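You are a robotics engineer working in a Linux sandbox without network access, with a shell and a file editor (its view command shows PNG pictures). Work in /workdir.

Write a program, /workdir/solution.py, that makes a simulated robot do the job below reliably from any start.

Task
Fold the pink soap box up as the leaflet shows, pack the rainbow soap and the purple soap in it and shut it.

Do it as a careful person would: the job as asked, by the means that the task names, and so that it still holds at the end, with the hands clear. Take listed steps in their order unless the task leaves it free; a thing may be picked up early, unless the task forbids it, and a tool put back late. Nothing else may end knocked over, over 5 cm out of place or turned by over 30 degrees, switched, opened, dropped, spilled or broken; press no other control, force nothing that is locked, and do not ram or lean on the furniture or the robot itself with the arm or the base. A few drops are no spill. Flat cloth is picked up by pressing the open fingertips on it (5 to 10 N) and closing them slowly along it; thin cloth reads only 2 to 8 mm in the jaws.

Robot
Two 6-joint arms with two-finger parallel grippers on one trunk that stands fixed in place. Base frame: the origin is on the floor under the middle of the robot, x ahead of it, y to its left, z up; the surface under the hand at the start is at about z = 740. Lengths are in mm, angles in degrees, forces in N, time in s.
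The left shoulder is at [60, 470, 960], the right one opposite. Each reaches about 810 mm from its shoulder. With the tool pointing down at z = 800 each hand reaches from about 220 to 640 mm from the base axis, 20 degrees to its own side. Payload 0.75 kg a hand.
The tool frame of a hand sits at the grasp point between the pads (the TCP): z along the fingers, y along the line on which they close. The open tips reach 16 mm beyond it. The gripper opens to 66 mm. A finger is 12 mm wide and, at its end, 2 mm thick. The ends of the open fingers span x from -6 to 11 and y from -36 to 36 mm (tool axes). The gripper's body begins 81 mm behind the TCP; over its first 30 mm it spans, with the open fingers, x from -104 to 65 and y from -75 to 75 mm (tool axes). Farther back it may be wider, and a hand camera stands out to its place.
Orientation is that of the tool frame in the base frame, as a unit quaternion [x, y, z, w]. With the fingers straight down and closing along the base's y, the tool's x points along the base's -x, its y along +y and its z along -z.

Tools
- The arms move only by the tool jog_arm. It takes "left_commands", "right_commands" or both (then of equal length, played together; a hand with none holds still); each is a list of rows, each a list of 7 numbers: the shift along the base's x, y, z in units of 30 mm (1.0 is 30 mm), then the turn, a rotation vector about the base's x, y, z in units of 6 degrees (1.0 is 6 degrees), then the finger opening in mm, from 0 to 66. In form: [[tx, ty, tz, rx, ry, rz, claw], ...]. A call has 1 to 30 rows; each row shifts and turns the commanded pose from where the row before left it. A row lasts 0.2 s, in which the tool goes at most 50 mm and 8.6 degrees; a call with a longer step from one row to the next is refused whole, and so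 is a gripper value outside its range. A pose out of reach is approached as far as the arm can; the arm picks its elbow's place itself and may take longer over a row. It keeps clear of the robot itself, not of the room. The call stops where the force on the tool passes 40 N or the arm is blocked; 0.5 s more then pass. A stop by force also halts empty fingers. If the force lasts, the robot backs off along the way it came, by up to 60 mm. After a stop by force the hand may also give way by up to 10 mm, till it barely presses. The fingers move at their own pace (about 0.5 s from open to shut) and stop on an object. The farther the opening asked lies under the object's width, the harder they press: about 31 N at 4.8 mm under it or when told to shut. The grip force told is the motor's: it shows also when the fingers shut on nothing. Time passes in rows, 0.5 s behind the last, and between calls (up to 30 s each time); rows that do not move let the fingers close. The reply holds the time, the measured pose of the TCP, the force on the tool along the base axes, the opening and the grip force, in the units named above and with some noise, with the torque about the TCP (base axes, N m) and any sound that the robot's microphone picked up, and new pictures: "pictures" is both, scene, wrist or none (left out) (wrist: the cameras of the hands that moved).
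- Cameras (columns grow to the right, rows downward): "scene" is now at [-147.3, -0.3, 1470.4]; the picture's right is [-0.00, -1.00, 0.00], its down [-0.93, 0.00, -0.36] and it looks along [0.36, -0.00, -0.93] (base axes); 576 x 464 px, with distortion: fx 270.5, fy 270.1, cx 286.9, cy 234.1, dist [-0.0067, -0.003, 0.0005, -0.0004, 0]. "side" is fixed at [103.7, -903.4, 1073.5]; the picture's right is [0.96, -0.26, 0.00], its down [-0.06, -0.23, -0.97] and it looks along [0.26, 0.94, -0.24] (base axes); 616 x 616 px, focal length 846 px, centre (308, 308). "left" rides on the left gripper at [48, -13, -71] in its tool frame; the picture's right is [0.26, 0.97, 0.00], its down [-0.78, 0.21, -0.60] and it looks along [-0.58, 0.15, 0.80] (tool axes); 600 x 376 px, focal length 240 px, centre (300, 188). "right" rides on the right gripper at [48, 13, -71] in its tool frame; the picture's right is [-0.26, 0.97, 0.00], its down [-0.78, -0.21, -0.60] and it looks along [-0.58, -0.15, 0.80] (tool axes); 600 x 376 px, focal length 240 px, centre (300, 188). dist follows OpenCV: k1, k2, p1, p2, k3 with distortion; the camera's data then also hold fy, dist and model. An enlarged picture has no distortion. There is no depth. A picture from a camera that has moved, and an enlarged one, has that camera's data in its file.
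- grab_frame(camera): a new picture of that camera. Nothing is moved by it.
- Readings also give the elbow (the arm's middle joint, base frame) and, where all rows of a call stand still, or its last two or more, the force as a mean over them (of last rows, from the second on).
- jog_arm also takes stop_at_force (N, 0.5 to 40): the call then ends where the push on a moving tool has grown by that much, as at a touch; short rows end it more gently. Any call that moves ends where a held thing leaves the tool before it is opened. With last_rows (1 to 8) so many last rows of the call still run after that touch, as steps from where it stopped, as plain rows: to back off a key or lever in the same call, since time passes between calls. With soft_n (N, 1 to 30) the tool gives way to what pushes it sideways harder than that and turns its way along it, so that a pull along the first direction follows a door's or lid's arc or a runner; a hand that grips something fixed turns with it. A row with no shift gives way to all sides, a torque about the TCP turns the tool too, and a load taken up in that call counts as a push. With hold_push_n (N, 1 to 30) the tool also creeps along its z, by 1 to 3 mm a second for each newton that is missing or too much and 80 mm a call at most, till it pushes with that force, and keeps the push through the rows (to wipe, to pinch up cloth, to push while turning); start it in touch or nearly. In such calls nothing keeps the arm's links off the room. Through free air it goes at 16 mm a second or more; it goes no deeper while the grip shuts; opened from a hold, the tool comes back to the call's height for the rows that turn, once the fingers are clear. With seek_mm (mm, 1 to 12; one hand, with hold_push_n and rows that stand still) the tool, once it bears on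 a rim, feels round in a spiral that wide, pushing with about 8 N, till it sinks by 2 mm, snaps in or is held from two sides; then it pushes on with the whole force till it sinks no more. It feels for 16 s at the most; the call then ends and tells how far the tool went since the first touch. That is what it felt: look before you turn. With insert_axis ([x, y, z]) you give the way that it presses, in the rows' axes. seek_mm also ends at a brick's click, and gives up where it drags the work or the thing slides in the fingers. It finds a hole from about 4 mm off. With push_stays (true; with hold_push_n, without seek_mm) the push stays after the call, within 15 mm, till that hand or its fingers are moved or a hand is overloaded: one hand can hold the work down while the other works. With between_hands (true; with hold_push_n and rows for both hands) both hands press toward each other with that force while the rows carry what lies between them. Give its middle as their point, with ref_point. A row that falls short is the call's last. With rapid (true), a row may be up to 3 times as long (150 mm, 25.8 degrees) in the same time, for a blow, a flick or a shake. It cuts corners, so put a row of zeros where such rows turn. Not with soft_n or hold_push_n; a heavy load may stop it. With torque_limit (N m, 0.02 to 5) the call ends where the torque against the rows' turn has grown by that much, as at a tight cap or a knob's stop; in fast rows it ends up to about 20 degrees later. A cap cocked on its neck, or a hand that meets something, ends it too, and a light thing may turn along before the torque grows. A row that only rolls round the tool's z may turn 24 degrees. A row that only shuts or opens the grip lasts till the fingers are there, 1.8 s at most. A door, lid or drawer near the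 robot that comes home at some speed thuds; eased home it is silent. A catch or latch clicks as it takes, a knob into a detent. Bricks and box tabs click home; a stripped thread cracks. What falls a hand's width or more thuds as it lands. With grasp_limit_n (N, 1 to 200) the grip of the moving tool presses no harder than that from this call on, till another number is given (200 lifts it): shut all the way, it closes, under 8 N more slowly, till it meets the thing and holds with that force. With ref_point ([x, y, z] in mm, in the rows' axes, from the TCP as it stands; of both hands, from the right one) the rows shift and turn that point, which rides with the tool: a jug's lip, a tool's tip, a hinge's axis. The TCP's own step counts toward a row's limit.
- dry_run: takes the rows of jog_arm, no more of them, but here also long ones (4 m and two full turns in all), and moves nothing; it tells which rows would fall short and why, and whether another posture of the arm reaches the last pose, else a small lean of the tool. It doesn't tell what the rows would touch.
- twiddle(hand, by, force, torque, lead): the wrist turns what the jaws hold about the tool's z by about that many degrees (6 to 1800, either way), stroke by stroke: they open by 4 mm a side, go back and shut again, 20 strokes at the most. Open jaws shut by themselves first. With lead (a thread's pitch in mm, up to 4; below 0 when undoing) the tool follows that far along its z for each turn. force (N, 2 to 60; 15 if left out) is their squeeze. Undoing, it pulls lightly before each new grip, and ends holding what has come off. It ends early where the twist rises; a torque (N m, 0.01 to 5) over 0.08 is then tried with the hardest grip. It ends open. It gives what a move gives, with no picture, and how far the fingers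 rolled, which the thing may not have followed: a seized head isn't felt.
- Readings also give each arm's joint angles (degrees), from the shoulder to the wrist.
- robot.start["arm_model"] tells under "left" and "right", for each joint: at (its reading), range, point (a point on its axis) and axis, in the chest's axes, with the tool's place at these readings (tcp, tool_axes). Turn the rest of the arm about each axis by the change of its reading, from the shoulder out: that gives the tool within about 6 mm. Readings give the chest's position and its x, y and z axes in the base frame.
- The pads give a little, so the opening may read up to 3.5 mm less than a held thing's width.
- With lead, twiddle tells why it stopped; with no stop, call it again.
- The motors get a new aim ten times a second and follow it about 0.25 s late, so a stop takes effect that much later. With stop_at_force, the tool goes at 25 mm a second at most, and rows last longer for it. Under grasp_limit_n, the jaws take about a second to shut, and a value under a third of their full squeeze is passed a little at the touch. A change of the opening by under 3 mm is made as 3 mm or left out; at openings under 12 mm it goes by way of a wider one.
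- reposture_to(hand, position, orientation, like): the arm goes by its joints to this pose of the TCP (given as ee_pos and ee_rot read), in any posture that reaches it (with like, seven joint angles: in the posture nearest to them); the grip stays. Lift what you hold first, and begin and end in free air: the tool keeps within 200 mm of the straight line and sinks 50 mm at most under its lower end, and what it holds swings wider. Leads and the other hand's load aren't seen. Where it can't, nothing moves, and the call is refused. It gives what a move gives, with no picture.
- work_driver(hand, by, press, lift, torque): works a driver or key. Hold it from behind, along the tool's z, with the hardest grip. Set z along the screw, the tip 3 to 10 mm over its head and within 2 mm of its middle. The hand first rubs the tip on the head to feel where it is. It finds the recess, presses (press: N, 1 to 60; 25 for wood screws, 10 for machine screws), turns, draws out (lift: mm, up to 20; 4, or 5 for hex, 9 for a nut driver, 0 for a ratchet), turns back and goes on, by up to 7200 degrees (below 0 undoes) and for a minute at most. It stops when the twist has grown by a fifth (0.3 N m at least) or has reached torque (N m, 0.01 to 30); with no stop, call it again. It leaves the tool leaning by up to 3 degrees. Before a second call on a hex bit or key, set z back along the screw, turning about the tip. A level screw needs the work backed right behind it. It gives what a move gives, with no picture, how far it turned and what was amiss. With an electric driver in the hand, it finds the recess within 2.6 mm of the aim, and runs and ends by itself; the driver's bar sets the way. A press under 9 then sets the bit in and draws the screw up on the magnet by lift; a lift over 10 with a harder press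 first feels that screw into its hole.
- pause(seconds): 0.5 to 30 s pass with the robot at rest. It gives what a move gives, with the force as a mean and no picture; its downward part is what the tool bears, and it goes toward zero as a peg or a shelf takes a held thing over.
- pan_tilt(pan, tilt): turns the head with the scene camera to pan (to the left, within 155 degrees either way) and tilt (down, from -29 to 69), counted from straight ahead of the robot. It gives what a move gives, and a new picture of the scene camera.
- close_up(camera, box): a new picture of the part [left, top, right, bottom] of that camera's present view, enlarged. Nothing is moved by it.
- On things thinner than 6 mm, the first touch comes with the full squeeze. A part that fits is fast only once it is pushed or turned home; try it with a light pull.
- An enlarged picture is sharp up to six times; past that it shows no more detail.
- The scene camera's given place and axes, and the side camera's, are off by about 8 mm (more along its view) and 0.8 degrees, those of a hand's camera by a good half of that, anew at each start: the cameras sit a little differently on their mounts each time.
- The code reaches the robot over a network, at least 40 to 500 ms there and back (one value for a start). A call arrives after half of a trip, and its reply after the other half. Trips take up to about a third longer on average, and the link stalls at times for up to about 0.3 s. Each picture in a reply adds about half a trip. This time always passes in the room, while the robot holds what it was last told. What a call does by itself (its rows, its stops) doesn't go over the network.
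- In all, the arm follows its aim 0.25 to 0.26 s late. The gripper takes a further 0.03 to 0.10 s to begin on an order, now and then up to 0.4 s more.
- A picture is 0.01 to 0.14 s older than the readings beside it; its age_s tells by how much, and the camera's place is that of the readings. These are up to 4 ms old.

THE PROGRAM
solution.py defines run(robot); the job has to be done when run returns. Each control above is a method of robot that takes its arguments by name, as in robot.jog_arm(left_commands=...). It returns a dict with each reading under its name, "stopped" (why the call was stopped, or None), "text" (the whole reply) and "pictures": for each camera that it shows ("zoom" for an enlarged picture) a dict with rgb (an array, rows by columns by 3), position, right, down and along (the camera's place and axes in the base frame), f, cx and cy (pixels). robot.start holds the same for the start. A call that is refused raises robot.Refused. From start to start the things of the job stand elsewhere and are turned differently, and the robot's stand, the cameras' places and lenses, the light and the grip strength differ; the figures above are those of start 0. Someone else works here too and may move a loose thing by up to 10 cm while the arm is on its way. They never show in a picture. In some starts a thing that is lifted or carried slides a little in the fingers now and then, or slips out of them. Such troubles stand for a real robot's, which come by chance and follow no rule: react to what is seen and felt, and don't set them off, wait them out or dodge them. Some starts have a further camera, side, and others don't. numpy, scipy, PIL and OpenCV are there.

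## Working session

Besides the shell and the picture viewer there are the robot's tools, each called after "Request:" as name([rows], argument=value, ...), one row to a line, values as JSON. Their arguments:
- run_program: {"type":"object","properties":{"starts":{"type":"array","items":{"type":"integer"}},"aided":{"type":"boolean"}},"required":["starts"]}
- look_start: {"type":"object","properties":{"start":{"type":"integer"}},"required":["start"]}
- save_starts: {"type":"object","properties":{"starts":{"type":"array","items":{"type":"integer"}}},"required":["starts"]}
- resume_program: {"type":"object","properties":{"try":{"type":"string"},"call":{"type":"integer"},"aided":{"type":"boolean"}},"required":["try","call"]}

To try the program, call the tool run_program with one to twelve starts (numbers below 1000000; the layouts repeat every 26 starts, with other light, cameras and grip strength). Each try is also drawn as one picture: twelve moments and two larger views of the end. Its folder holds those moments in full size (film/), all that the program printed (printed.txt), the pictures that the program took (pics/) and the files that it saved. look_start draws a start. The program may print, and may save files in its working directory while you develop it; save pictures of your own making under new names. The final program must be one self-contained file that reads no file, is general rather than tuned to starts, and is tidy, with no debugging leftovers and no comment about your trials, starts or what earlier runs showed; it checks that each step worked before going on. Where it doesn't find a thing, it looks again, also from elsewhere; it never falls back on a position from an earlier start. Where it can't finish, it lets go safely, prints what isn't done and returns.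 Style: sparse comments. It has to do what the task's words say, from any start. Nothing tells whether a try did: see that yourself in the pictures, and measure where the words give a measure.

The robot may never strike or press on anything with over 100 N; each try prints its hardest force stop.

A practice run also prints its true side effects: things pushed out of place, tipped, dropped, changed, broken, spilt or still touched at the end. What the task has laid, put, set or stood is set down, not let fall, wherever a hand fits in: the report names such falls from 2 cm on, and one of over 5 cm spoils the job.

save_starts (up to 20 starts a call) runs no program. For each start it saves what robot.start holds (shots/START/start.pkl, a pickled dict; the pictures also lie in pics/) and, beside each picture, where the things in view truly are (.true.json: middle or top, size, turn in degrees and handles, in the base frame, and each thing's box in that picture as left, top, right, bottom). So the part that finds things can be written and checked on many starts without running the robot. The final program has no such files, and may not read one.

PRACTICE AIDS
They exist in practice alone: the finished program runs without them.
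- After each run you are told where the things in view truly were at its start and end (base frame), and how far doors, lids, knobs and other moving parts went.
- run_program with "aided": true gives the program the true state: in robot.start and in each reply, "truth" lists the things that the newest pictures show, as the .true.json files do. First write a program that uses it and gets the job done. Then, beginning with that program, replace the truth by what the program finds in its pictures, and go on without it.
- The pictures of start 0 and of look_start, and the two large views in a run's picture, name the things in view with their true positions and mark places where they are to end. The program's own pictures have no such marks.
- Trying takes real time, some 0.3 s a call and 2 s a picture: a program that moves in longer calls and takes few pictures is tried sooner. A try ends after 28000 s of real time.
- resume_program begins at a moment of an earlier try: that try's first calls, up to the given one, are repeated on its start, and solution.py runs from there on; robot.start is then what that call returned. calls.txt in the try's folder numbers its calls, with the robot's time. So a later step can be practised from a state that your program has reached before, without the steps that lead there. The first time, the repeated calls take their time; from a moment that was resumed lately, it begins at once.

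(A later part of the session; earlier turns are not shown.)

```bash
                self.angles.update({"back wall": 1, "lid": 1})
                self.locate(arm, **{"lid flap": 58})
                if self.angles["lid flap"] > 54:
                    return
                reach -= min(5, (60 - self.angles["lid flap"]) / 2)
            raise Failed("the lid flap doesn't stay up")

        return Stage("lid flap", [Part(ways, spot)], {"lid flap": 60}, perform)

    def lever_flap(self, arm, crease, reach):
        """One finger presses the lid down while the other bends the flap up behind it."""
        rig, again = self.rig, self.angles.get("lid flap", 0) >= 25
        steps = np.array([(26, 45, -36, 45, 0, 0), (24, 14, -38, 10, 0, 0), *LEVER[-2:]] if again else LEVER, float)
        steps = np.r_[steps, [(reach, 20, -38, 3, -4, -18)]]
        pose, opening = crease.straddle(steps[0, :2], steps[0, 2:4])
        rig.move(arm, pose, speed=8, claw=opening)
        for a, b in zip(steps, steps[1:]):
            rows = []
            for step in np.linspace(a, b, int(np.abs(a - b)[:4].max() / 4) + 2)[1:]:
                pose, opening = crease.straddle(step[:2], step[2:4])
                rows += arm.rows([pose], 10, claw=opening, load=crease.vector(*step[4:]))
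            with suppress(Slipped):
                rig.send({arm: rows})
            LOG("lever", b[:4], crease.out @ (arm.pose.p - pose.p), arm.pose.p[2] - pose.p[2], arm.width - opening); TRUTH("", arm.name)  #DEV
        self.robot.pause(seconds=4)
        rig.move(arm, arm.target.shifted(0, 0, 15), crease.pose(0, 70), speed=10, claw=40, load=NO_FORCE)

    # Packing and shutting

    def choose_grip(self, name):
        """The easiest arm and grip for a soap, with the hand's poses for taking and for laying it."""
        def effort(arm, pose):
            return self.planner.effort(arm, pose.p[None], pose.R[None], 66, NO_FORCE, 1.3)[0][0]

        room, self.rig.room = self.rig.room, self.rig.room.without_low()
        options = []
        for arm, (lean, roll), half_turn, yaw in product(self.rig.arms, SOAP_GRIPS, (0, 180), (90, -90)):
            grip = Pose((0, 0, 0), turn(UP, half_turn)) * soap_grip(lean, roll)
            place = soap_place(SOAP_PLACES[name], yaw) * soap_grip(lean, roll)
            take, lay = self.soaps[name] * grip, self.box * place
            turning = np.linalg.norm(take.to(lay)[3:]) / 30
            options.append((effort(arm, take) + effort(arm, lay) + turning + lean / 500, arm, grip, place))
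        self.rig.room = room
        cost, *choice = min(options, key=lambda option: option[0])
        if not np.isfinite(cost):
            raise Failed(f"the {name} is out of reach")
        return choice

    def pack(self, name):
        rig = self.rig
        if self.soaps[name] is None:
            raise Failed(f"the {name} isn't seen")
        arm, grip, place = self.choose_grip(name)
        rig.park(rig.other(arm))
        for _ in range(3):
            rig.travel(arm, self.soaps[name] * grip.shifted(0, 0, 15) * Pose((0, 0, -60)), claw=66)
            before, found = self.soaps[name], find_soap(rig.look(arm), name, self.soaps[name], 110)
            if found is None:
                raise Failed(f"the {name} isn't where it was seen")
            if abs(wrap(found.yaw - before.yaw)) > 90:
                found = found * Pose((0, 0, 0), turn(UP, 180))
            self.soaps[name] = found
            if np.linalg.norm(found.p - before.p) < 20:
                break
        SOAPLOG(name, found)  #DEV
        take = self.soaps[name] * grip
        rig.move(arm, take.shifted(0, 0, 25), speed=15, free=True)
        rig.send({arm: arm.rows([take], 5) + arm.stay(4, claw=0)})
        LOG("soap grip", arm.width)  #DEV
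        if not 45 < arm.width < 54:
            raise Failed(f"the hand missed the {name}")
        rig.move(arm, take.shifted(0, 0, 42), speed=15)
        rig.move(arm, *arm.route((self.box * place).shifted(0, 0, 48), np.zeros(3)), speed=25)
        in_hand = find_soap(rig.look(arm), name, arm.pose * grip.inv(), 20)
        if in_hand is None or arm.width < 45:
            raise Slipped(f"the {name} slipped")
        LOG("in hand", (arm.pose * grip.inv()).to(in_hand)[:3]); SOAPLOG(name, in_hand)  #DEV
        lay = (self.box * place).shifted((arm.pose * grip.inv()).p - in_hand.p)
        rig.move(arm, lay.shifted(0, 0, 40), lay.shifted(0, 0, 8), speed=8)
        rig.move(arm, lay, speed=4, load=-3 * UP)
        rig.send({arm: arm.stay(2, claw=57, load=NO_FORCE) + arm.rows([lay.shifted(0, 0, 25), lay.shifted(0, 0, 25) * Pose((0, 0, -50))], 10)})
        found = find_soap(rig.look(arm), name, lay * grip.inv(), 30)
        self.soaps[name] = found or self.soaps[name]
        SOAPLOG(name, found)  #DEV
        corners = found and (self.box.inv() * found)(list(product((-32, 32), (-25, 25), [0])))
        if found is None or np.abs(corners[:, 0]).max() > 73 or np.abs(corners[:, 1] - 3).max() > 45:
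            raise Failed(f"the {name} doesn't lie right in the box")
        self.packed.add(name)

    def push_lid(self, arm, box, steps, force, forward=0):
        rows = []
        for a, b in zip(steps, steps[1:]):
            for step in np.linspace(a, b, 4)[1:]:
                pose, inward = on_lid(box, *step)
                rows += arm.rows([pose], 6, load=force * inward - box.R[:, 1] * (3 if b[0] < 35 else forward))
        self.rig.send({arm: rows})
        LOG("lid", steps[-1], box.R.T @ (arm.pose.p - pose.p)); TRUTH("", arm.name)  #DEV

    def shut(self, front, roll):
        """One hand pushes the lid over from behind; the other holds the box and tucks the flap in."""
        rig, back = self.rig, self.rig.other(front)
        rig.travel(back, behind_lid(self.box).pose(165, 70), claw=40)
        rig.travel(front, self.box * ON_SOAPS.shifted(0, 0, 60), claw=60)
        self.locate(front)
        box, rearward = self.box, self.box.R[:, 1]
        at = lambda y, z, lean: box * at_front(y, z, lean, roll)
        rig.move(front, box * ON_SOAPS.shifted(0, 0, 15), free=True)
        rig.send({front: front.rows([box * ON_SOAPS], 4) + front.stay(4, load=-18 * UP)})
        self.locate(back)
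        lid, crease = self.box, behind_lid(self.box)
        rig.move(back, crease.pose(158, 14), free=True)
        rig.move(back, crease.pose(145, 5), crease.pose(131, 5), speed=4, load=crease.vector(-1, 0))
        self.push_lid(back, lid, LIFT_LID, 3)
        rig.send({front: front.stay(3, load=NO_FORCE) + front.rows([front.target.shifted(0, 0, 8), Pose(box((0, -60, 55)), front.target.R)], 8)})
        rig.move(front, at(-72, 50, 28), at(-68, 25, 28), speed=10, claw=0, free=True)
        rig.move(front, at(-55, 25, 28), speed=4)
        self.push_lid(back, lid, TIP_LID, 6)
        CHECK("stop", self)  #DEV
        rig.move(front, at(-62, 28, 26), at(-62, 44, 22), speed=5)
        for y, z, push, down in ((-54, 44, 2, 0), (-49, 41, 7, 3), (-44, 39, 10, 4), (-41, 38, 10, 4)):
            rows = front.rows([at(y, z, 22)], 3, load=push * rearward - down * UP)
            rig.send({front: rows, back: back.stay(len(rows), load=-(2 + 0.5 * push) * rearward - (6 + 0.3 * push) * UP)})
            LOG("tuck", box.inv()(front.pose.p)); TRUTH("", front.name)  #DEV
        self.push_lid(back, lid, SINK_LID, 14, 3)
        rows = front.rows([at(-48, 44, 24), at(-62, 50, 26), at(-64, 25, 28), at(-55, 25, 28)], 5, load=NO_FORCE)
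        rig.send({front: rows, back: back.stay(3, load=-12 * UP)})
        self.push_lid(back, lid, [SINK_LID[-1], (89, 91, 40, 45)], 12)
        self.robot.pause(seconds=5)
        rig.move(front, at(-90, 40, 28), at(-110, 90, 28))
        rig.move(back, back.target.shifted(0, 0, 10), back.target.shifted(0, 0, 80), speed=8, load=NO_FORCE)
        self.angles.update({"back wall": 88, "lid": 93, "lid flap": 85})
        self.robot.pause(seconds=5)
        TRUTH("shut", back.name)  #DEV

    def packing_stage(self):
        places = {(lean, roll, yaw): [(soap_place(x, yaw) * soap_grip(lean, roll), 57, NO_FORCE) for x in SOAP_PLACES.values()]
                  for (lean, roll), yaw in product(SOAP_GRIPS, (90, -90))}
        tucks = {roll: [(ON_SOAPS.shifted(0, 0, 60), 60, NO_FORCE), (ON_SOAPS, 60, -18 * UP), (at_front(-70, 25, 28, roll), 0, NO_FORCE),
                        (at_front(-41, 38, 22, roll), 0, vec(0, 10, -4))] for roll in ROLLS}
        pushes = [(behind_lid(ORIGIN).pose(*place), 40, NO_FORCE) for place in ((165, 70), (145, 5))]
        pushes += [(pose, 40, 8 * inward) for step in LIFT_LID[::2] + SINK_LID[::3] for pose, inward in [on_lid(ORIGIN, *step)]]
        nearer = "right" if sum(soap.p[1] - self.box.p[1] for soap in self.soaps.values() if soap) <= 0 else "left"

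        def perform(arm, _, ways):
            for name in sorted(set(SOAP_PLACES) - self.packed):
                self.rig.travel(arm, self.box * ON_SOAPS.shifted(0, 0, 60), claw=66)
                self.locate(arm)
                self.pack(name)
            CHECK("packed", self)  #DEV
            self.shut(arm, ways[1])

        return Stage("soaps and lid", [Part(places), Part(tucks), Part({0: pushes}, by_helper=True)], {}, perform, [nearer])

    # The whole

    def withdraw(self):
        """Lets go of whatever is held or pressed, and rises clear."""
        for arm in sorted(self.rig.arms, key=lambda arm: arm.load[2] < -10):
            arm.restart(arm.q)
            pose, opening = arm.pose, min(66, arm.width + 12) if arm.width > 0.9 else 0
            with suppress(Failed, self.robot.Refused):
                rows = arm.stay(3, claw=opening)
                if pose.p[2] < TABLE + 90:
                    rows += arm.rows([pose * Pose((0, 0, -15)), (pose * Pose((0, 0, -40))).shifted(0, 0, 40)], 10)
                self.rig.send({arm: rows})
        self.held_at = None

    def persist(self, action):
        for tries_left in range(3, -1, -1):
            try:
                if tries_left < 3:
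                    self.survey()
                return action()
            except (Failed, self.robot.Refused) as trouble:
                LOG("TROUBLE", str(trouble)[:200]); TRUTH("", "left"); GIVE_UP()  #DEV
                self.withdraw()
                if not tries_left:
                    raise Failed(str(trouble)) from None

    def advance(self, stages):
        """Slides the box to where one of the stages is easy, and does that one."""
        for slides in range(8):
            stage, choice, slide = self.planner.plan(stages, self.box, self.angles, 0.05 * slides)
            if choice:
                worker = choice[0]
                helper = self.rig.other(worker)
                self.rig.park(helper)
                stage.perform(*choice)
                self.rig.park(worker)
                if self.held_at:
                    self.let_go(helper)
                return stage
            LOG("slide", slide[0].label, [(*b.p[:2], b.yaw) for b in slide[1][::len(slide[1]) - 1]], len(slide[1]))  #DEV
            (self.carry if isinstance(slide[0], Grip) else self.push_between)(*slide)
        raise Failed(f"the box can't be brought into place for the {stage.name}")

    def work(self):
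        if not self.done:
            self.persist(self.prepare)
            self.done.append("measuring")
            CHECK("ready", self)  #DEV
        hands = "left", "right"
        for group in (lambda: map(self.side_stage, hands), lambda: [self.front_stage()], lambda: map(self.wing_stage, hands),
                      lambda: [self.flap_stage()], lambda: [self.packing_stage()]):
            while stages := [stage for stage in group() if stage.name not in self.done]:
                self.done.append(self.persist(lambda: self.advance(stages)).name)
                CHECK(self.done[-1].replace(" ", "_"), self)  #DEV
        for arm in self.rig.arms:
            self.rig.park(arm)
E
python3 - <<'E'
s=open('/workdir/src/f_job.py').read()
s=s.replace("self.scene_error, self.held_at = np.zeros(3), None","self.scene_error, self.held_at, self.done = np.zeros(3), None, []")
s=s.replace('''        def effort(arm, pose):
            return self.planner.effort(arm, pose.p[None], pose.R[None], 66, NO_FORCE, 1.3)[0][0]

        room, self.rig.room = self.rig.room, self.rig.room.without_low()
''','''        def effort(arm, pose):
            return self.planner.effort(arm, pose.p[None] + 40 * UP, pose.R[None], 66, NO_FORCE, 1.3)[0][0]

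''').replace("        self.rig.room = room\n","")
open('/workdir/src/f_job.py','w').write(s)
E
cat > dev/t2.py <<'E'
exec(open('/workdir/dev/lib.py').read())
class Rm(Room):
    def __init__(s,n):
        T=truth(n);x,y=np.arange(0,800,4.),np.arange(-700,700,4.);P=np.stack(np.meshgrid(x,y,indexing='ij'),-1)
        a,b=T['rainbow soap'],T['purple soap'];c=(vec(*a['centre'])+b['centre'])[:2]/2;Rr=turn(UP,a['yaw']-4)[:2,:2]
        l=np.abs((P-c)@Rr);low=(l[...,0]<62)&(l[...,1]<102)
        lx,ly,lyaw=LEAF[n];l=(P-(lx,ly))@turn(UP,lyaw)[:2,:2];tall=(np.abs(l[...,0])<205)&(l[...,1]>0)|(x[:,None]>760)
        s.low,s.tall=(ndimage.distance_transform_edt(~m)*4 for m in(low,tall))
        s.soaps={k:Pose((*T[k]['centre'][:2],767),turn(UP,T[k]['yaw'])) for k in SOAP_PLACES}
# middle of the leaflet's front edge, read off the top views
LEAF={0:(555,65,-86),1:(565,325,-103),2:(597,190,-88),3:(610,300,-95),4:(600,330,-95),5:(612,280,-86),6:(585,195,-77),7:(660,60,-85),8:(655,110,-90),9:(638,-50,-94),10:(648,270,-87),11:(605,0,-83),12:(690,215,-77),13:(552,140,-90),14:(610,-100,-103),15:(620,60,-104),16:(610,135,-75),17:(640,150,-103),18:(630,-50,-86),19:(620,-80,-97),20:(632,70,-90),21:(625,15,-94),22:(618,240,-97),23:(640,160,-103),24:(635,255,-77),25:(622,90,-90)}
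def sim(n):
    job=Job(FakeRobot(n));job.rig.room=Rm(n);job.soaps=job.rig.room.soaps;t=truth(n)['pink soap box'];job.box=flat_pose(*t['centre'][:2],t['yaw'])
    hands='left','right';out=[];t0=time.time()
    for group in (lambda: map(job.side_stage, hands), lambda: [job.front_stage()], lambda: map(job.wing_stage, hands),lambda: [job.flap_stage()], lambda: [job.packing_stage()]):
        while stages:=[s for s in group() if s.name not in job.done]:
            for k in range(8):
                try:stage,choice,slide=job.planner.plan(stages,job.box,job.angles,.05*k)
                except Failed as e:print(n,*out,'FAILED',e);return
                if choice:break
                LOG('slide',slide[0].label,len(slide[1]));job.box=slide[1][-1]
            c=job.planner.assess(stage,vec(*job.box.p[:2],job.box.yaw)[None],job.angles,1.3)[0][0]
            out.append(f"{'>'*k}{''.join(w[0] for w in stage.name.split())}:{choice[0].name[0].upper()}({job.box.p[0]:.0f},{job.box.p[1]:.0f},{job.box.yaw:.0f}){c:.2f}")
            job.done.append(stage.name);job.angles.update(stage.result)
    print(n,*out,f'{time.time()-t0:.0f}s',flush=True)
if __name__=='__main__':
    QUIET=len(sys.argv)>2
    for n in map(int,sys.argv[1:]):sim(n)
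E
time python3 dev/t2.py 9
```

```text
plan right side here 0.84 there [ 380.   60. -100.] 0.61 0.22 best 0.49
slide [[lid left lid right] [8 22]] 4
plan right side here 0.61 there [ 380.   60. -100.] 0.61 0.16 best 0.49
do right side [ 380.   60. -100.] 0.61 right [[0 35 180]] [-90 1 1]
plan left side here inf there [ 260. -100. -180.] inf inf best inf
9 >rs:R(380,60,-100)0.61 FAILED there is no place within reach for the left side
real	0m8.841s
user	0m8.119s
sys	0m0.763s
```

```bash
cd /workdir && ls -la . src dev && wc -l src/*.py && cat src/a_core.py
```

```text
.:
total 76
drwxr-xr-x  8 agent agent  4096 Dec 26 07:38 .
drwxr-xr-x 22 root  root   4096 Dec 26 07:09 ..
drwxr-xr-x  3 agent agent  4096 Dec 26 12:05 dev
drwxr-xr-x  2 agent agent  4096 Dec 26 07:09 pics
drwxr-xr-x 66 agent agent  4096 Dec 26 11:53 runs
drwxr-xr-x 32 agent agent  4096 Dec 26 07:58 shots
-rw-r--r--  1 agent agent 41193 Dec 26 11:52 solution.py
drwxr-xr-x  2 agent agent  4096 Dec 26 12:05 src
drwxr-xr-x  3 agent agent  4096 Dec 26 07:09 start0

dev:
total 696
drwxr-xr-x 3 agent agent   4096 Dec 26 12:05 .
drwxr-xr-x 8 agent agent   4096 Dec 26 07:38 ..
-rw-r--r-- 1 agent agent   1198 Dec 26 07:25 a3.py
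-rw-r--r-- 1 agent agent    645 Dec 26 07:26 a3b.py
-rw-r--r-- 1 agent agent   1415 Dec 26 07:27 a4.py
-rw-r--r-- 1 agent agent   1985 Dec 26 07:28 a5.py
-rw-r--r-- 1 agent agent   1849 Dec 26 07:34 a6.py
-rw-r--r-- 1 agent agent   2569 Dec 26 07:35 a7.py
-rw-r--r-- 1 agent agent    508 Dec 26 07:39 build.py
-rw-r--r-- 1 agent agent   1342 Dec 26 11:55 col.py
-rw-r--r-- 1 agent agent   1106 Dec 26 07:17 e1.py
-rw-r--r-- 1 agent agent   1405 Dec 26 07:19 e2.py
-rw-r--r-- 1 agent agent   1547 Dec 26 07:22 e3.py
-rw-r--r-- 1 agent agent   1270 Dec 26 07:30 e4.py
-rw-r--r-- 1 agent agent    908 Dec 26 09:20 g1.py
-rw-r--r-- 1 agent agent   2695 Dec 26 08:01 geo.py
-rw-r--r-- 1 agent agent   4297 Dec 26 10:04 harness.py
-rw-r--r-- 1 agent agent     62 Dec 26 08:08 last.sh
-rw-r--r-- 1 agent agent    885 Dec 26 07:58 lay.py
-rw-r--r-- 1 agent agent    904 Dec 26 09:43 lay2.py
-rw-r--r-- 1 agent agent   1080 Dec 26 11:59 lib.py
-rw-r--r-- 1 agent agent   3866 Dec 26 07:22 lib0.py
-rw-r--r-- 1 agent agent   8608 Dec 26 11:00 lid.py
-rw-r--r-- 1 agent agent    421 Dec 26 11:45 lt.py
-rw-r--r-- 1 agent agent 436962 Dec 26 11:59 m.png
-rw-r--r-- 1 agent agent    792 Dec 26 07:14 mont.py
-rw-r--r-- 1 agent agent    875 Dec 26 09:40 pinch.py
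-rw-r--r-- 1 agent agent   3410 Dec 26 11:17 pre.py
-rw-r--r-- 1 agent agent    637 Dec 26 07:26 rect.py
-rw-r--r-- 1 agent agent    433 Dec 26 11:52 s1.py
-rw-r--r-- 1 agent agent   3111 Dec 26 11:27 shut.py
-rw-r--r-- 1 agent agent   4804 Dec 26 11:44 shut_ok.py
drwxr-xr-x 2 agent agent   4096 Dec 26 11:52 src_v1
-rw-r--r-- 1 agent agent   1105 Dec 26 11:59 t1.py
-rw-r--r-- 1 agent agent   2399 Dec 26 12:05 t2.py
-rw-r--r-- 1 agent agent    744 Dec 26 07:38 t_find.py
-rw-r--r-- 1 agent agent    716 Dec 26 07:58 tv.py
-rw-r--r-- 1 agent agent   4066 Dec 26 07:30 vis0.py
-rw-r--r-- 1 agent agent    983 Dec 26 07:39 x1.py
-rw-r--r-- 1 agent agent   1355 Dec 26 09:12 x10.py
-rw-r--r-- 1 agent agent   1750 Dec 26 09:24 x11.py
-rw-r--r-- 1 agent agent   1272 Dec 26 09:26 x12.py
-rw-r--r-- 1 agent agent   2135 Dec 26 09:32 x13.py
-rw-r--r-- 1 agent agent   1078 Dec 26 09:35 x14.py
-rw-r--r-- 1 agent agent   2895 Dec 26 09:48 x15.py
-rw-r--r-- 1 agent agent   1049 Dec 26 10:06 x16.py
-rw-r--r-- 1 agent agent   1041 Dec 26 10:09 x17.py
-rw-r--r-- 1 agent agent   2729 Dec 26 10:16 x18.py
-rw-r--r-- 1 agent agent   1542 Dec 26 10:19 x19.py
-rw-r--r-- 1 agent agent   1784 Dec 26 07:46 x2.py
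-rw-r--r-- 1 agent agent   4006 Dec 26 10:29 x20.py
-rw-r--r-- 1 agent agent   9198 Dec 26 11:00 x21.py
-rw-r--r-- 1 agent agent   4050 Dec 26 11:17 x22.py
-rw-r--r-- 1 agent agent   4804 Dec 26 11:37 x23.py
-rw-r--r-- 1 agent agent   1942 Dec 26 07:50 x3.py
-rw-r--r-- 1 agent agent    626 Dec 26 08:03 x4.py
-rw-r--r-- 1 agent agent    840 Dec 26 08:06 x5.py
-rw-r--r-- 1 agent agent   1925 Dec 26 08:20 x6.py
-rw-r--r-- 1 agent agent    877 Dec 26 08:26 x7.py
-rw-r--r-- 1 agent agent    228 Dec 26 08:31 x8.py
-rw-r--r-- 1 agent agent    917 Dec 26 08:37 x9.py

src:
total 104
drwxr-xr-x 2 agent agent  4096 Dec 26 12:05 .
drwxr-xr-x 8 agent agent  4096 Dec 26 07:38 ..
-rw-r--r-- 1 agent agent 19470 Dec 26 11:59 a_core.py
-rw-r--r-- 1 agent agent  4836 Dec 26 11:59 b_card.py
-rw-r--r-- 1 agent agent 12752 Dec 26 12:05 c_vision.py
-rw-r--r-- 1 agent agent  3447 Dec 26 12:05 d_calib.py
-rw-r--r-- 1 agent agent 13046 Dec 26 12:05 e_plan.py
-rw-r--r-- 1 agent agent 30134 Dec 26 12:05 f_job.py
  445 src/a_core.py
  103 src/b_card.py
  225 src/c_vision.py
   61 src/d_calib.py
  231 src/e_plan.py
  559 src/f_job.py
 1624 total
"""Folds the pink mailer box, packs both soaps and shuts the lid."""
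from contextlib import suppress
from functools import lru_cache
from itertools import product

import cv2
import numpy as np
from scipy import ndimage, sparse
from scipy.optimize import least_squares
from scipy.sparse.csgraph import dijkstra
from scipy.spatial import cKDTree
from scipy.spatial.transform import Rotation

TABLE = 740.0
UP = np.array([0.0, 0.0, 1.0])
TIP = np.array([2.7, 0.0, 16.0])  # middle between the finger ends, tool frame


class Failed(Exception):
    pass


class Slipped(Failed):
    pass


def vec(*v):
    return np.array(v, float)


def unit(v):
    return np.asarray(v, float) / np.linalg.norm(v)


def cross(a, b):
    return vec(a[1] * b[2] - a[2] * b[1], a[2] * b[0] - a[0] * b[2], a[0] * b[1] - a[1] * b[0])


def exp3(w):
    return cv2.Rodrigues(np.asarray(w, float))[0]


def log3(R):
    v = vec(R[2, 1] - R[1, 2], R[0, 2] - R[2, 0], R[1, 0] - R[0, 1]) / 2
    s, c = np.linalg.norm(v), (np.trace(R) - 1) / 2
    if c < -0.99:
        return Rotation.from_matrix(R).as_rotvec()
    return v if s < 1e-9 else v * np.arctan2(s, c) / s


def turn(axis, degrees):
    return exp3(unit(axis) * np.radians(degrees))


def wrap(degrees):
    return (degrees + 180) % 360 - 180


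def sind(a):
    return np.sin(np.radians(a))


def cosd(a):
    return np.cos(np.radians(a))


class Pose:
    def __init__(self, p, R=np.eye(3)):
        self.p, self.R = np.array(p, float), R

    def __mul__(self, other):
        return Pose(self.p + self.R @ other.p, self.R @ other.R)

    def __call__(self, points):
        return np.asarray(points, float) @ self.R.T + self.p

    def inv(self):
        return Pose(-self.R.T @ self.p, self.R.T)

    def shifted(self, *d):
        return Pose(self.p + np.ravel(d), self.R)

    def to(self, other):
        return np.r_[other.p - self.p, log3(other.R @ self.R.T)]

    def step(self, d):
        return Pose(self.p + d[:3], exp3(d[3:]) @ self.R)

    def swung(self, point, axis, degrees):
        R = turn(axis, degrees)
        return Pose(point + R @ (self.p - point), R @ self.R)

    @property
    def yaw(self):
        return np.degrees(np.arctan2(self.R[1, 0], self.R[0, 0]))


ORIGIN = Pose((0, 0, 0))


def flat_pose(x, y, yaw):
    return Pose([x, y, TABLE], turn(UP, yaw))


def aim(heading, lean, roll=0.0):
    """Tool axes for fingers that lean from straight down toward a heading.

    At roll 0 the jaws close crosswise to the heading, with the camera below the fingers.
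    """
    return turn(UP, heading) @ turn((0, 1, 0), 180 - lean) @ turn(UP, roll)


def heading_of(direction):
    return np.degrees(np.arctan2(direction[1], direction[0]))


def placed(point, R, on_hand):
    return Pose(point - R @ np.array(on_hand, float), R)


@lru_cache
def hand_points(opening, spacing=12):
    """Points that fill the hand. Its parts are given by cross sections: x from, to, y from, to, way behind the ends."""
    parts = [[(-22, 22, -77, 77, 85), (-42, 28, -77, 77, 115)], [(30, 62, -26, 26, 84), (30, 62, -26, 26, 112)],
             [(-113, -105, -25, 25, 103), (-126, -40, -25, 25, 127), (-76, -40, -25, 25, 152)],
             [(-48, 30, -28, 28, 115), (-48, 30, -28, 28, 235)]]
    finger = vec((-5, 5, 0, 2, 0), (-30, 28, 4.5, 27, 57), (-24, 24, 4.5, 27, 85)) + vec(0, 0, 1, 1, 0) * opening / 2
    parts += [finger, finger * (1, 1, -1, -1, 1)]
    between = lambda a, b, length: np.linspace(a, b, int(abs(length) / spacing) + 2)
    return np.unique([(x, y, -depth) for part in parts for a, b in zip(part, part[1:])
                      for x0, x1, y0, y1, depth in between(a, b, b[4] - a[4])
                      for x in between(x0, x1, x1 - x0) for y in between(y0, y1, y1 - y0)], axis=0)


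def yawed(degrees):
    c, s = cosd(degrees), sind(degrees)
    return np.stack([c, -s, 0 * c, s, c, 0 * c, 0 * c, 0 * c, 0 * c + 1], -1).reshape(*np.shape(degrees), 3, 3)


class Arm:
    """Kinematics, calibration and friction feed-forward of one arm. Poses are those of the finger ends."""

    JOINTS = [0, 1, 3, 4, 5, 6]
    BAND = np.radians([0.2, 0.55, 0.45, 0.15, 0.18, 0.15])
    BAND_PER_NM = np.radians([0, 0.075, 0, 0, 0, 0])
    SAG_PER_NM = np.radians([0, 0.17, 0.085, 0, 0, 0])
    STIFFNESS = vec(140, 260, 230, 60, 60, 30)
    # joint zeros, link lag, link sag (degrees), camera shift (mm), camera turn (degrees)
    CAL_MEAN = np.r_[np.zeros(6), -0.05, -0.15, -0.15, -0.12, -0.05, -0.1, np.zeros(8)]
    CAL_SD = np.r_[1, 1, 1, 2.5, 2.5, 2.5, np.full(6, 0.05), 0.06, 0.15, np.full(3, 4.0), np.full(3, 0.35)]

    def __init__(self, start, name):
        model, chest = start["arm_model"][name], np.array(start["chest position"])
        self.name, self.sign = name, 1 if name == "left" else -1
        self.zero = np.radians(model["at"])[self.JOINTS]
        self.limits = np.radians(model["range"])[self.JOINTS]
        self.points = np.array(model["point"])[self.JOINTS] + chest
        self.axes = np.array([unit(model["axis"][j]) for j in self.JOINTS])
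        axes = Rotation.from_matrix(np.array(model["tool_axes"]).T).as_matrix()
        self.home = Pose(model["tcp"] + chest, axes)
        self.stretched = self.fk(np.zeros(6))
        self.rest = Pose((380, 470 * self.sign, 950), aim(0, 10))
        self.cal = self.CAL_MEAN.copy()
        self.side = np.zeros(6)
        self.read(start)
        self.claw = 66.0
        self.trim = np.zeros(18)  # offset of the command, friction band, local rest
        self.trim_cov = np.diag(np.radians([0] * 6 + [0.1, 0.2, 0.1] + [0.06] * 9) ** 2)
        self.restart(self.q - self.SAG_PER_NM * self.gravity(self.q))

    def read(self, reply):
        get = lambda key: np.array(reply[f"{self.name}_{key}"], float)
        tcp = Pose(get("ee_pos"), Rotation.from_quat(get("ee_rot")).as_matrix())
        self.q = self.ik(tcp, np.radians(get("joint angles"))[self.JOINTS])[0]
        self.force, self.width = get("ft_force"), float(get("gripper_width"))

    def restart(self, commanded):
        """Begins anew from a guess at the commanded angles; the filter finds what is off."""
        self.goal, self.load, self.strain = self.q.copy(), np.zeros(3), np.zeros(6)
        self.sent = self.fk(commanded)[0]
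        self.trim[:6] = self.trim_cov[:6] = self.trim_cov[:, :6] = 0
        self.trim_cov[:6, :6] = np.diag(np.r_[2, 2, 6, np.radians([0.7] * 3)] ** 2)

    def fk(self, q):
        R, t, axes, points = np.eye(3), np.zeros(3), [], []
        for axis, point, angle in zip(self.axes, self.points, q - self.zero):
            axes.append(R @ axis)
            points.append(R @ point + t)
            R = R @ exp3(axis * angle)
            t = points[-1] - R @ point
        return Pose(t, R) * self.home, np.array(axes), np.array(points)

    def jacobian(self, q, offset=np.zeros(3)):
        tcp, axes, points = self.fk(q)
        return tcp, np.r_[np.cross(axes, tcp(offset) - points).T, axes.T]

    def ik(self, tcp, q):
        weight = vec(1, 1, 1, 200, 200, 200)
        for _ in range(40):
            now, J = self.jacobian(q)
            error, J = now.to(tcp) * weight, J * weight[:, None]
            if np.linalg.norm(error) < 0.02:
                break
            d = np.linalg.solve(J.T @ J + 4 * np.eye(6), J.T @ error)
            q = np.clip(q + d * min(1, 0.3 / np.abs(d).max()), *self.limits.T)
        return q, np.linalg.norm(error)

    def gravity(self, q):
        tcp, axes, p = self.fk(q)
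        fore = 0.9 * (p[2] + p[4]) / 2 + 0.3 * p[5] + 0.7 * tcp((0, 0, -100))
        moments = fore + 0.8 * (p[1] + p[2]) / 2 - 2.7 * p[1], fore - 1.9 * p[2]
        return vec(0, *[-0.0098 * axes[j + 1] @ cross(m, UP) for j, m in enumerate(moments)], 0, 0, 0)

    def slack(self, gravity, side, cal):
        sag = vec(0, cal[12] * (gravity[1] - 7.5), cal[13] * (gravity[2] - 4), 0, 0, 0)
        return np.radians(cal[:6] + cal[6:12] * side + sag)

    def true_tcp(self, q, side, cal):
        return self.fk(q + self.slack(self.gravity(q), side, cal))[0]

    @property
    def pose(self):
        return self.true_tcp(self.q, self.side, self.cal) * Pose(TIP)

    @property
    def target(self):
        return self.true_tcp(self.goal, self.side, self.cal) * Pose(TIP)

    def mount(self, view):
        return self.fk(self.q)[0].inv() * view.pose

    def camera(self, mount, q=None, side=None, cal=None):
        q, side, cal = (self.q, self.side, self.cal) if q is None else (q, side, cal)
        return self.true_tcp(q, side, cal) * mount.step(np.r_[cal[14:17], np.radians(cal[17:])])

    def trim_matrix(self, q, side):
        tcp, J = self.jacobian(q)
        weight = vec(1, 1, 1, 200, 200, 200)
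        J = J * weight[:, None]
        inverse = np.linalg.solve(J.T @ J + 400 * np.eye(6), J.T) * weight
        return np.c_[inverse[:, :3], inverse[:, 3:] @ tcp.R, np.diag(side), np.eye(6)]

    def motor_aim(self, q, side, load):
        g = self.gravity(q)
        push = self.jacobian(q, TIP)[1][:3].T @ load / 1000 / self.STIFFNESS
        band = self.BAND + self.BAND_PER_NM * np.abs(g)
        return q + band * side - self.SAG_PER_NM * g + push + self.strain + self.trim_matrix(q, side) @ self.trim

    def learn(self, moved):
        """After a move through free air, what is left of the error trims the feed-forward."""
        drift = np.radians(0.1) * min(1.0, np.abs(moved).max() / 0.3 + 0.2)
        self.trim_cov[12:, 12:] += np.eye(6) * drift ** 2
        sliding = np.abs(self.side) > 0.99
        if sliding.any():
            H = self.trim_matrix(self.goal, self.side)[sliding]
            gain = self.trim_cov @ H.T @ np.linalg.inv(H @ self.trim_cov @ H.T + np.eye(len(H)) * np.radians(0.07) ** 2)
            self.trim += gain @ np.clip((self.goal - self.q)[sliding], -0.03, 0.03)
            self.trim_cov -= gain @ H @ self.trim_cov

    def absorb(self, limit):
        """What the joints lag behind under a load is kept as a lead of the command, up to a force."""
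        strain = self.strain + self.goal - self.q
        J = self.jacobian(self.q, TIP)[1][:3]
        force = np.linalg.solve(J @ (J / self.STIFFNESS).T / 1000, J @ strain)
        self.strain, self.goal = strain * min(1, limit / (np.linalg.norm(force) + 1e-6)), self.q.copy()
        return np.linalg.norm(force)

    def trace(self, poses, speed):
        """Link angles along straight lines through the poses."""
        now, path = self.target, []
        q = self.goal + self.slack(self.gravity(self.goal), self.side, self.cal)
        for pose in poses:
            d = now.to(pose)
            n = int(np.ceil(max(np.linalg.norm(d[:3]) / speed, np.linalg.norm(d[3:]) / min(0.1, speed / 90), 1e-3)))
            for k in range(1, n + 1):
                q, miss = self.ik(now.step(d * k / n) * Pose(-TIP), q)
                if miss > 3:
                    raise Failed(f"the {self.name} hand can't reach {pose.p.round()}")
                path.append(q)
            now = pose
        return path

    def postures(self, p, R):
        """Joint angles (degrees) for many poses at once, and the weight's moment on the shoulder."""
        tcp, _, joints = self.stretched
        upper, fore = joints[2] - joints[1], np.linalg.norm(joints[4] - joints[2])
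        hand = tcp(TIP) - joints[4]
        wrist = p - R @ hand - joints[1]
        azimuth, out = heading_of(wrist.T), np.hypot(wrist[:, 0], wrist[:, 1])
        span, length = np.linalg.norm(wrist, axis=1), np.linalg.norm(upper)
        corner = lambda a, b: np.degrees(np.arccos(np.clip((a * a + span * span - b * b) / (2 * a * span), -1, 1)))
        slope = np.degrees(np.arctan2(out, wrist[:, 2]))
        rise, dip = slope - corner(length, fore), slope + corner(fore, length)
        shoulder = rise - heading_of(upper[[2, 0]])
        M = yawed(-azimuth) @ R
        s, c = sind(dip)[:, None], cosd(dip)[:, None]
        x, y, z = c * M[:, 0] - s * M[:, 2], M[:, 1], s * M[:, 0] + c * M[:, 2]
        q = np.c_[-azimuth, shoulder, dip - shoulder, -heading_of([x[:, 2], y[:, 2]]),
                  np.degrees(np.arccos(np.clip(z[:, 2], -1, 1))), -heading_of([-z[:, 0], z[:, 1]])]
        return q, 0.0098 * (0.85 * length * sind(rise) + 1.45 * out + 102 * M[:, 0, 2])

    def route(self, pose, detour):
        """Poses on the way that the joints would take, raised so that it doesn't sag, and shifted by a detour."""
        end, start = np.radians(self.postures(pose.p[None], pose.R[None])[0][0]), self.target
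        way = [start.shifted(detour)]
        for k in np.linspace(0, 1, int(np.abs(end - self.goal).max() / 0.4) + 2)[1:-1]:
            at = self.fk(self.goal + k * (end - self.goal))[0] * Pose(TIP)
            at.p[2] = max(at.p[2], start.p[2] + k * (pose.p[2] - start.p[2]))
            way.append(at.shifted(detour))
        way.append(pose.shifted(detour))
        return way + [pose] if np.any(detour) else way[1:]

    def stay(self, count, claw=None, load=None):
        return self.rows([self.target] * count, claw=claw, load=load)

    def row(self, q):
        tcp = self.fk(q)[0]
        d, self.sent = self.sent.to(tcp), tcp
        n = int(max(np.linalg.norm(d[:3]) / 48, np.degrees(np.linalg.norm(d[3:])) / 8.4)) + 1
        return [[*map(float, d[:3] / 30 / n), *map(float, np.degrees(d[3:]) / 6 / n), float(self.claw)]] * n

    def rows(self, poses, speed=10.0, claw=None, load=None):
        """Rows through the poses. Speed is in mm a row; load is the force to exert by the end."""
        rows, path = [], self.trace(poses, speed)
        link = self.goal + self.slack(self.gravity(self.goal), self.side, self.cal)
        load0, load1 = self.load, self.load if load is None else np.array(load, float)
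        self.claw = self.claw if claw is None else claw
        relax = 0 if load is None else self.strain / len(path)
        for k, q in enumerate(path):
            side = np.clip(self.side + (q - link) / np.radians(0.05), -1, 1)
            # Joints that turn back are first taken across their dead band.
            if np.abs(side - self.side)[:3].max() > 1 and np.abs(q - link).max() < 0.04:
                here = link - self.slack(self.gravity(self.goal), side, self.cal)
                rows += self.row(self.motor_aim(here, side, self.load))
            self.side, link = side, q
            self.load, self.strain = load0 + (load1 - load0) * (k + 1) / len(path), self.strain - relax
            self.goal = q - self.slack(self.gravity(self.goal), side, self.cal)
            rows += self.row(self.motor_aim(self.goal, side, self.load))
        return rows


class Rig:
    def __init__(self, robot):
        self.robot = robot
        self.left, self.right = Arm(robot.start, "left"), Arm(robot.start, "right")
        self.arms = self.left, self.right
        self.room = None
        self.grey = {}

    def other(self, arm):
        return self.right if arm is self.left else self.left

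    @staticmethod
    def pad(rows):
        length = max(map(len, rows.values()))
        for arm, own in rows.items():
            own += [[0.0] * 6 + [float(arm.claw)]] * (length - len(own))
        return length

    def send(self, rows, **options):
        for k in range(0, self.pad(rows), 30):
            reply = self.robot.jog_arm(**{f"{arm.name}_commands": own[k:k + 30] for arm, own in rows.items()}, **options)
            for arm in self.arms:
                arm.read(reply)
            trouble = reply["stopped"] or ("a pose was out of reach" if "out of reach" in reply["text"] else None)
            if trouble:
                for arm in rows:
                    arm.restart(arm.q)
                LOG("STOP", trouble[:110])  #DEV
                raise (Slipped if "left the tool" in trouble else Failed)(trouble)
        return reply

    def move(self, arm, *poses, speed=25.0, claw=None, load=None, free=False):
        """Free tells that nothing is touched, so that the move may trim the feed-forward."""
        before = arm.goal
        reply = self.send({arm: arm.rows(poses or [arm.target], speed, claw, load)})
        if free:
            arm.learn(arm.goal - before)
        return reply

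    def travel(self, arm, pose, *then, claw=None, speed=35):
        """Goes through free air, by a detour where the short way comes too near the other hand or the room."""
        other = self.other(arm)
        tree, hand = cKDTree(other.pose(hand_points(round(other.width)))), hand_points(round(max(arm.width, claw or 0)), 30)
        options = []
        for x, y, z in ((0, 0, 0), (0, 0, 50), (0, 70, 30), (-50, 70, 80), (0, 150, 60), (-100, 120, 140)):
            with suppress(Failed):
                route = arm.route(pose, vec(x, y * arm.sign, z))
                points = np.array([arm.fk(q)[0](hand + TIP) for q in arm.trace(route, 35)])
                gaps = tree.query(points, distance_upper_bound=40)[0].min(1)
                if self.room:
                    gaps = np.minimum(gaps, self.room.clearance(points).min(1))
                options.append((gaps.min(), route))
                if gaps.min() >= min(30, gaps[0] - 2, gaps[-1] - 2):
                    break
        gap, route = max(options, key=lambda option: option[0], default=(0, None))
        if len(options) > 1: LOG("detour", arm.name, [o[0] for o in options])  #DEV
        if route is None:
            raise Failed(f"the {arm.name} hand finds no way to {pose.p.round()}")
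        self.move(arm, *route, *then, speed=speed, claw=claw, free=True)

    def park(self, arm):
        if np.linalg.norm(arm.target.p - arm.rest.p) > 30:
            self.travel(arm, arm.rest, speed=45)

    def move_both(self, left, right, speed=25.0, claw=None, load=None, free=False):
        """Both hands pass the poses of their equally long lists in step."""
        before, rows = [arm.goal for arm in self.arms], {arm: [] for arm in self.arms}
        for poses in zip(left, right):
            for arm, pose in zip(self.arms, poses):
                rows[arm] += arm.rows([pose], speed, claw, load)
            self.pad(rows)
        self.send(rows)
        for arm, goal in zip(self.arms if free else [], before):
            arm.learn(arm.goal - goal)

    def servo(self, arm, pose, limit=10, claw=None, tolerance=1.5, tries=3):
        """Goes to a pose against a load that isn't known. Gives the distance that is left."""
        for _ in range(tries):
            force = arm.absorb(limit)
            with suppress(Slipped):
                self.move(arm, pose, speed=5, claw=claw)
            miss = np.linalg.norm(arm.pose.p - pose.p)
            self.servoed = force, _  #DEV
            if miss < tolerance:
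                break
        return miss

    def grab(self, arm):
        return View(self.robot.grab_frame(camera=arm.name)["pictures"][arm.name], self.grey.get(arm.name))

    def look(self, arm):
        """A picture from the hand's camera, placed by the calibrated arm."""
        view = self.grab(arm)
        view.pose = arm.camera(arm.mount(view))
        return view

    def overview(self):
        for arm in self.arms:
            self.park(arm)
        wide = View(self.robot.pan_tilt(pan=0, tilt=53)["pictures"]["scene"])
        uv = wide.project([(x, y, TABLE) for x in (215, 720) for y in (-430, 480)])
        picture = self.robot.close_up(camera="scene", box=np.r_[uv.min(0), uv.max(0)].tolist())["pictures"]["zoom"]
        table = [(x, y, TABLE) for x in range(260, 560, 10) for y in range(-300, 560, 10)]
        return View(picture, View(picture).grey_at(table))
```

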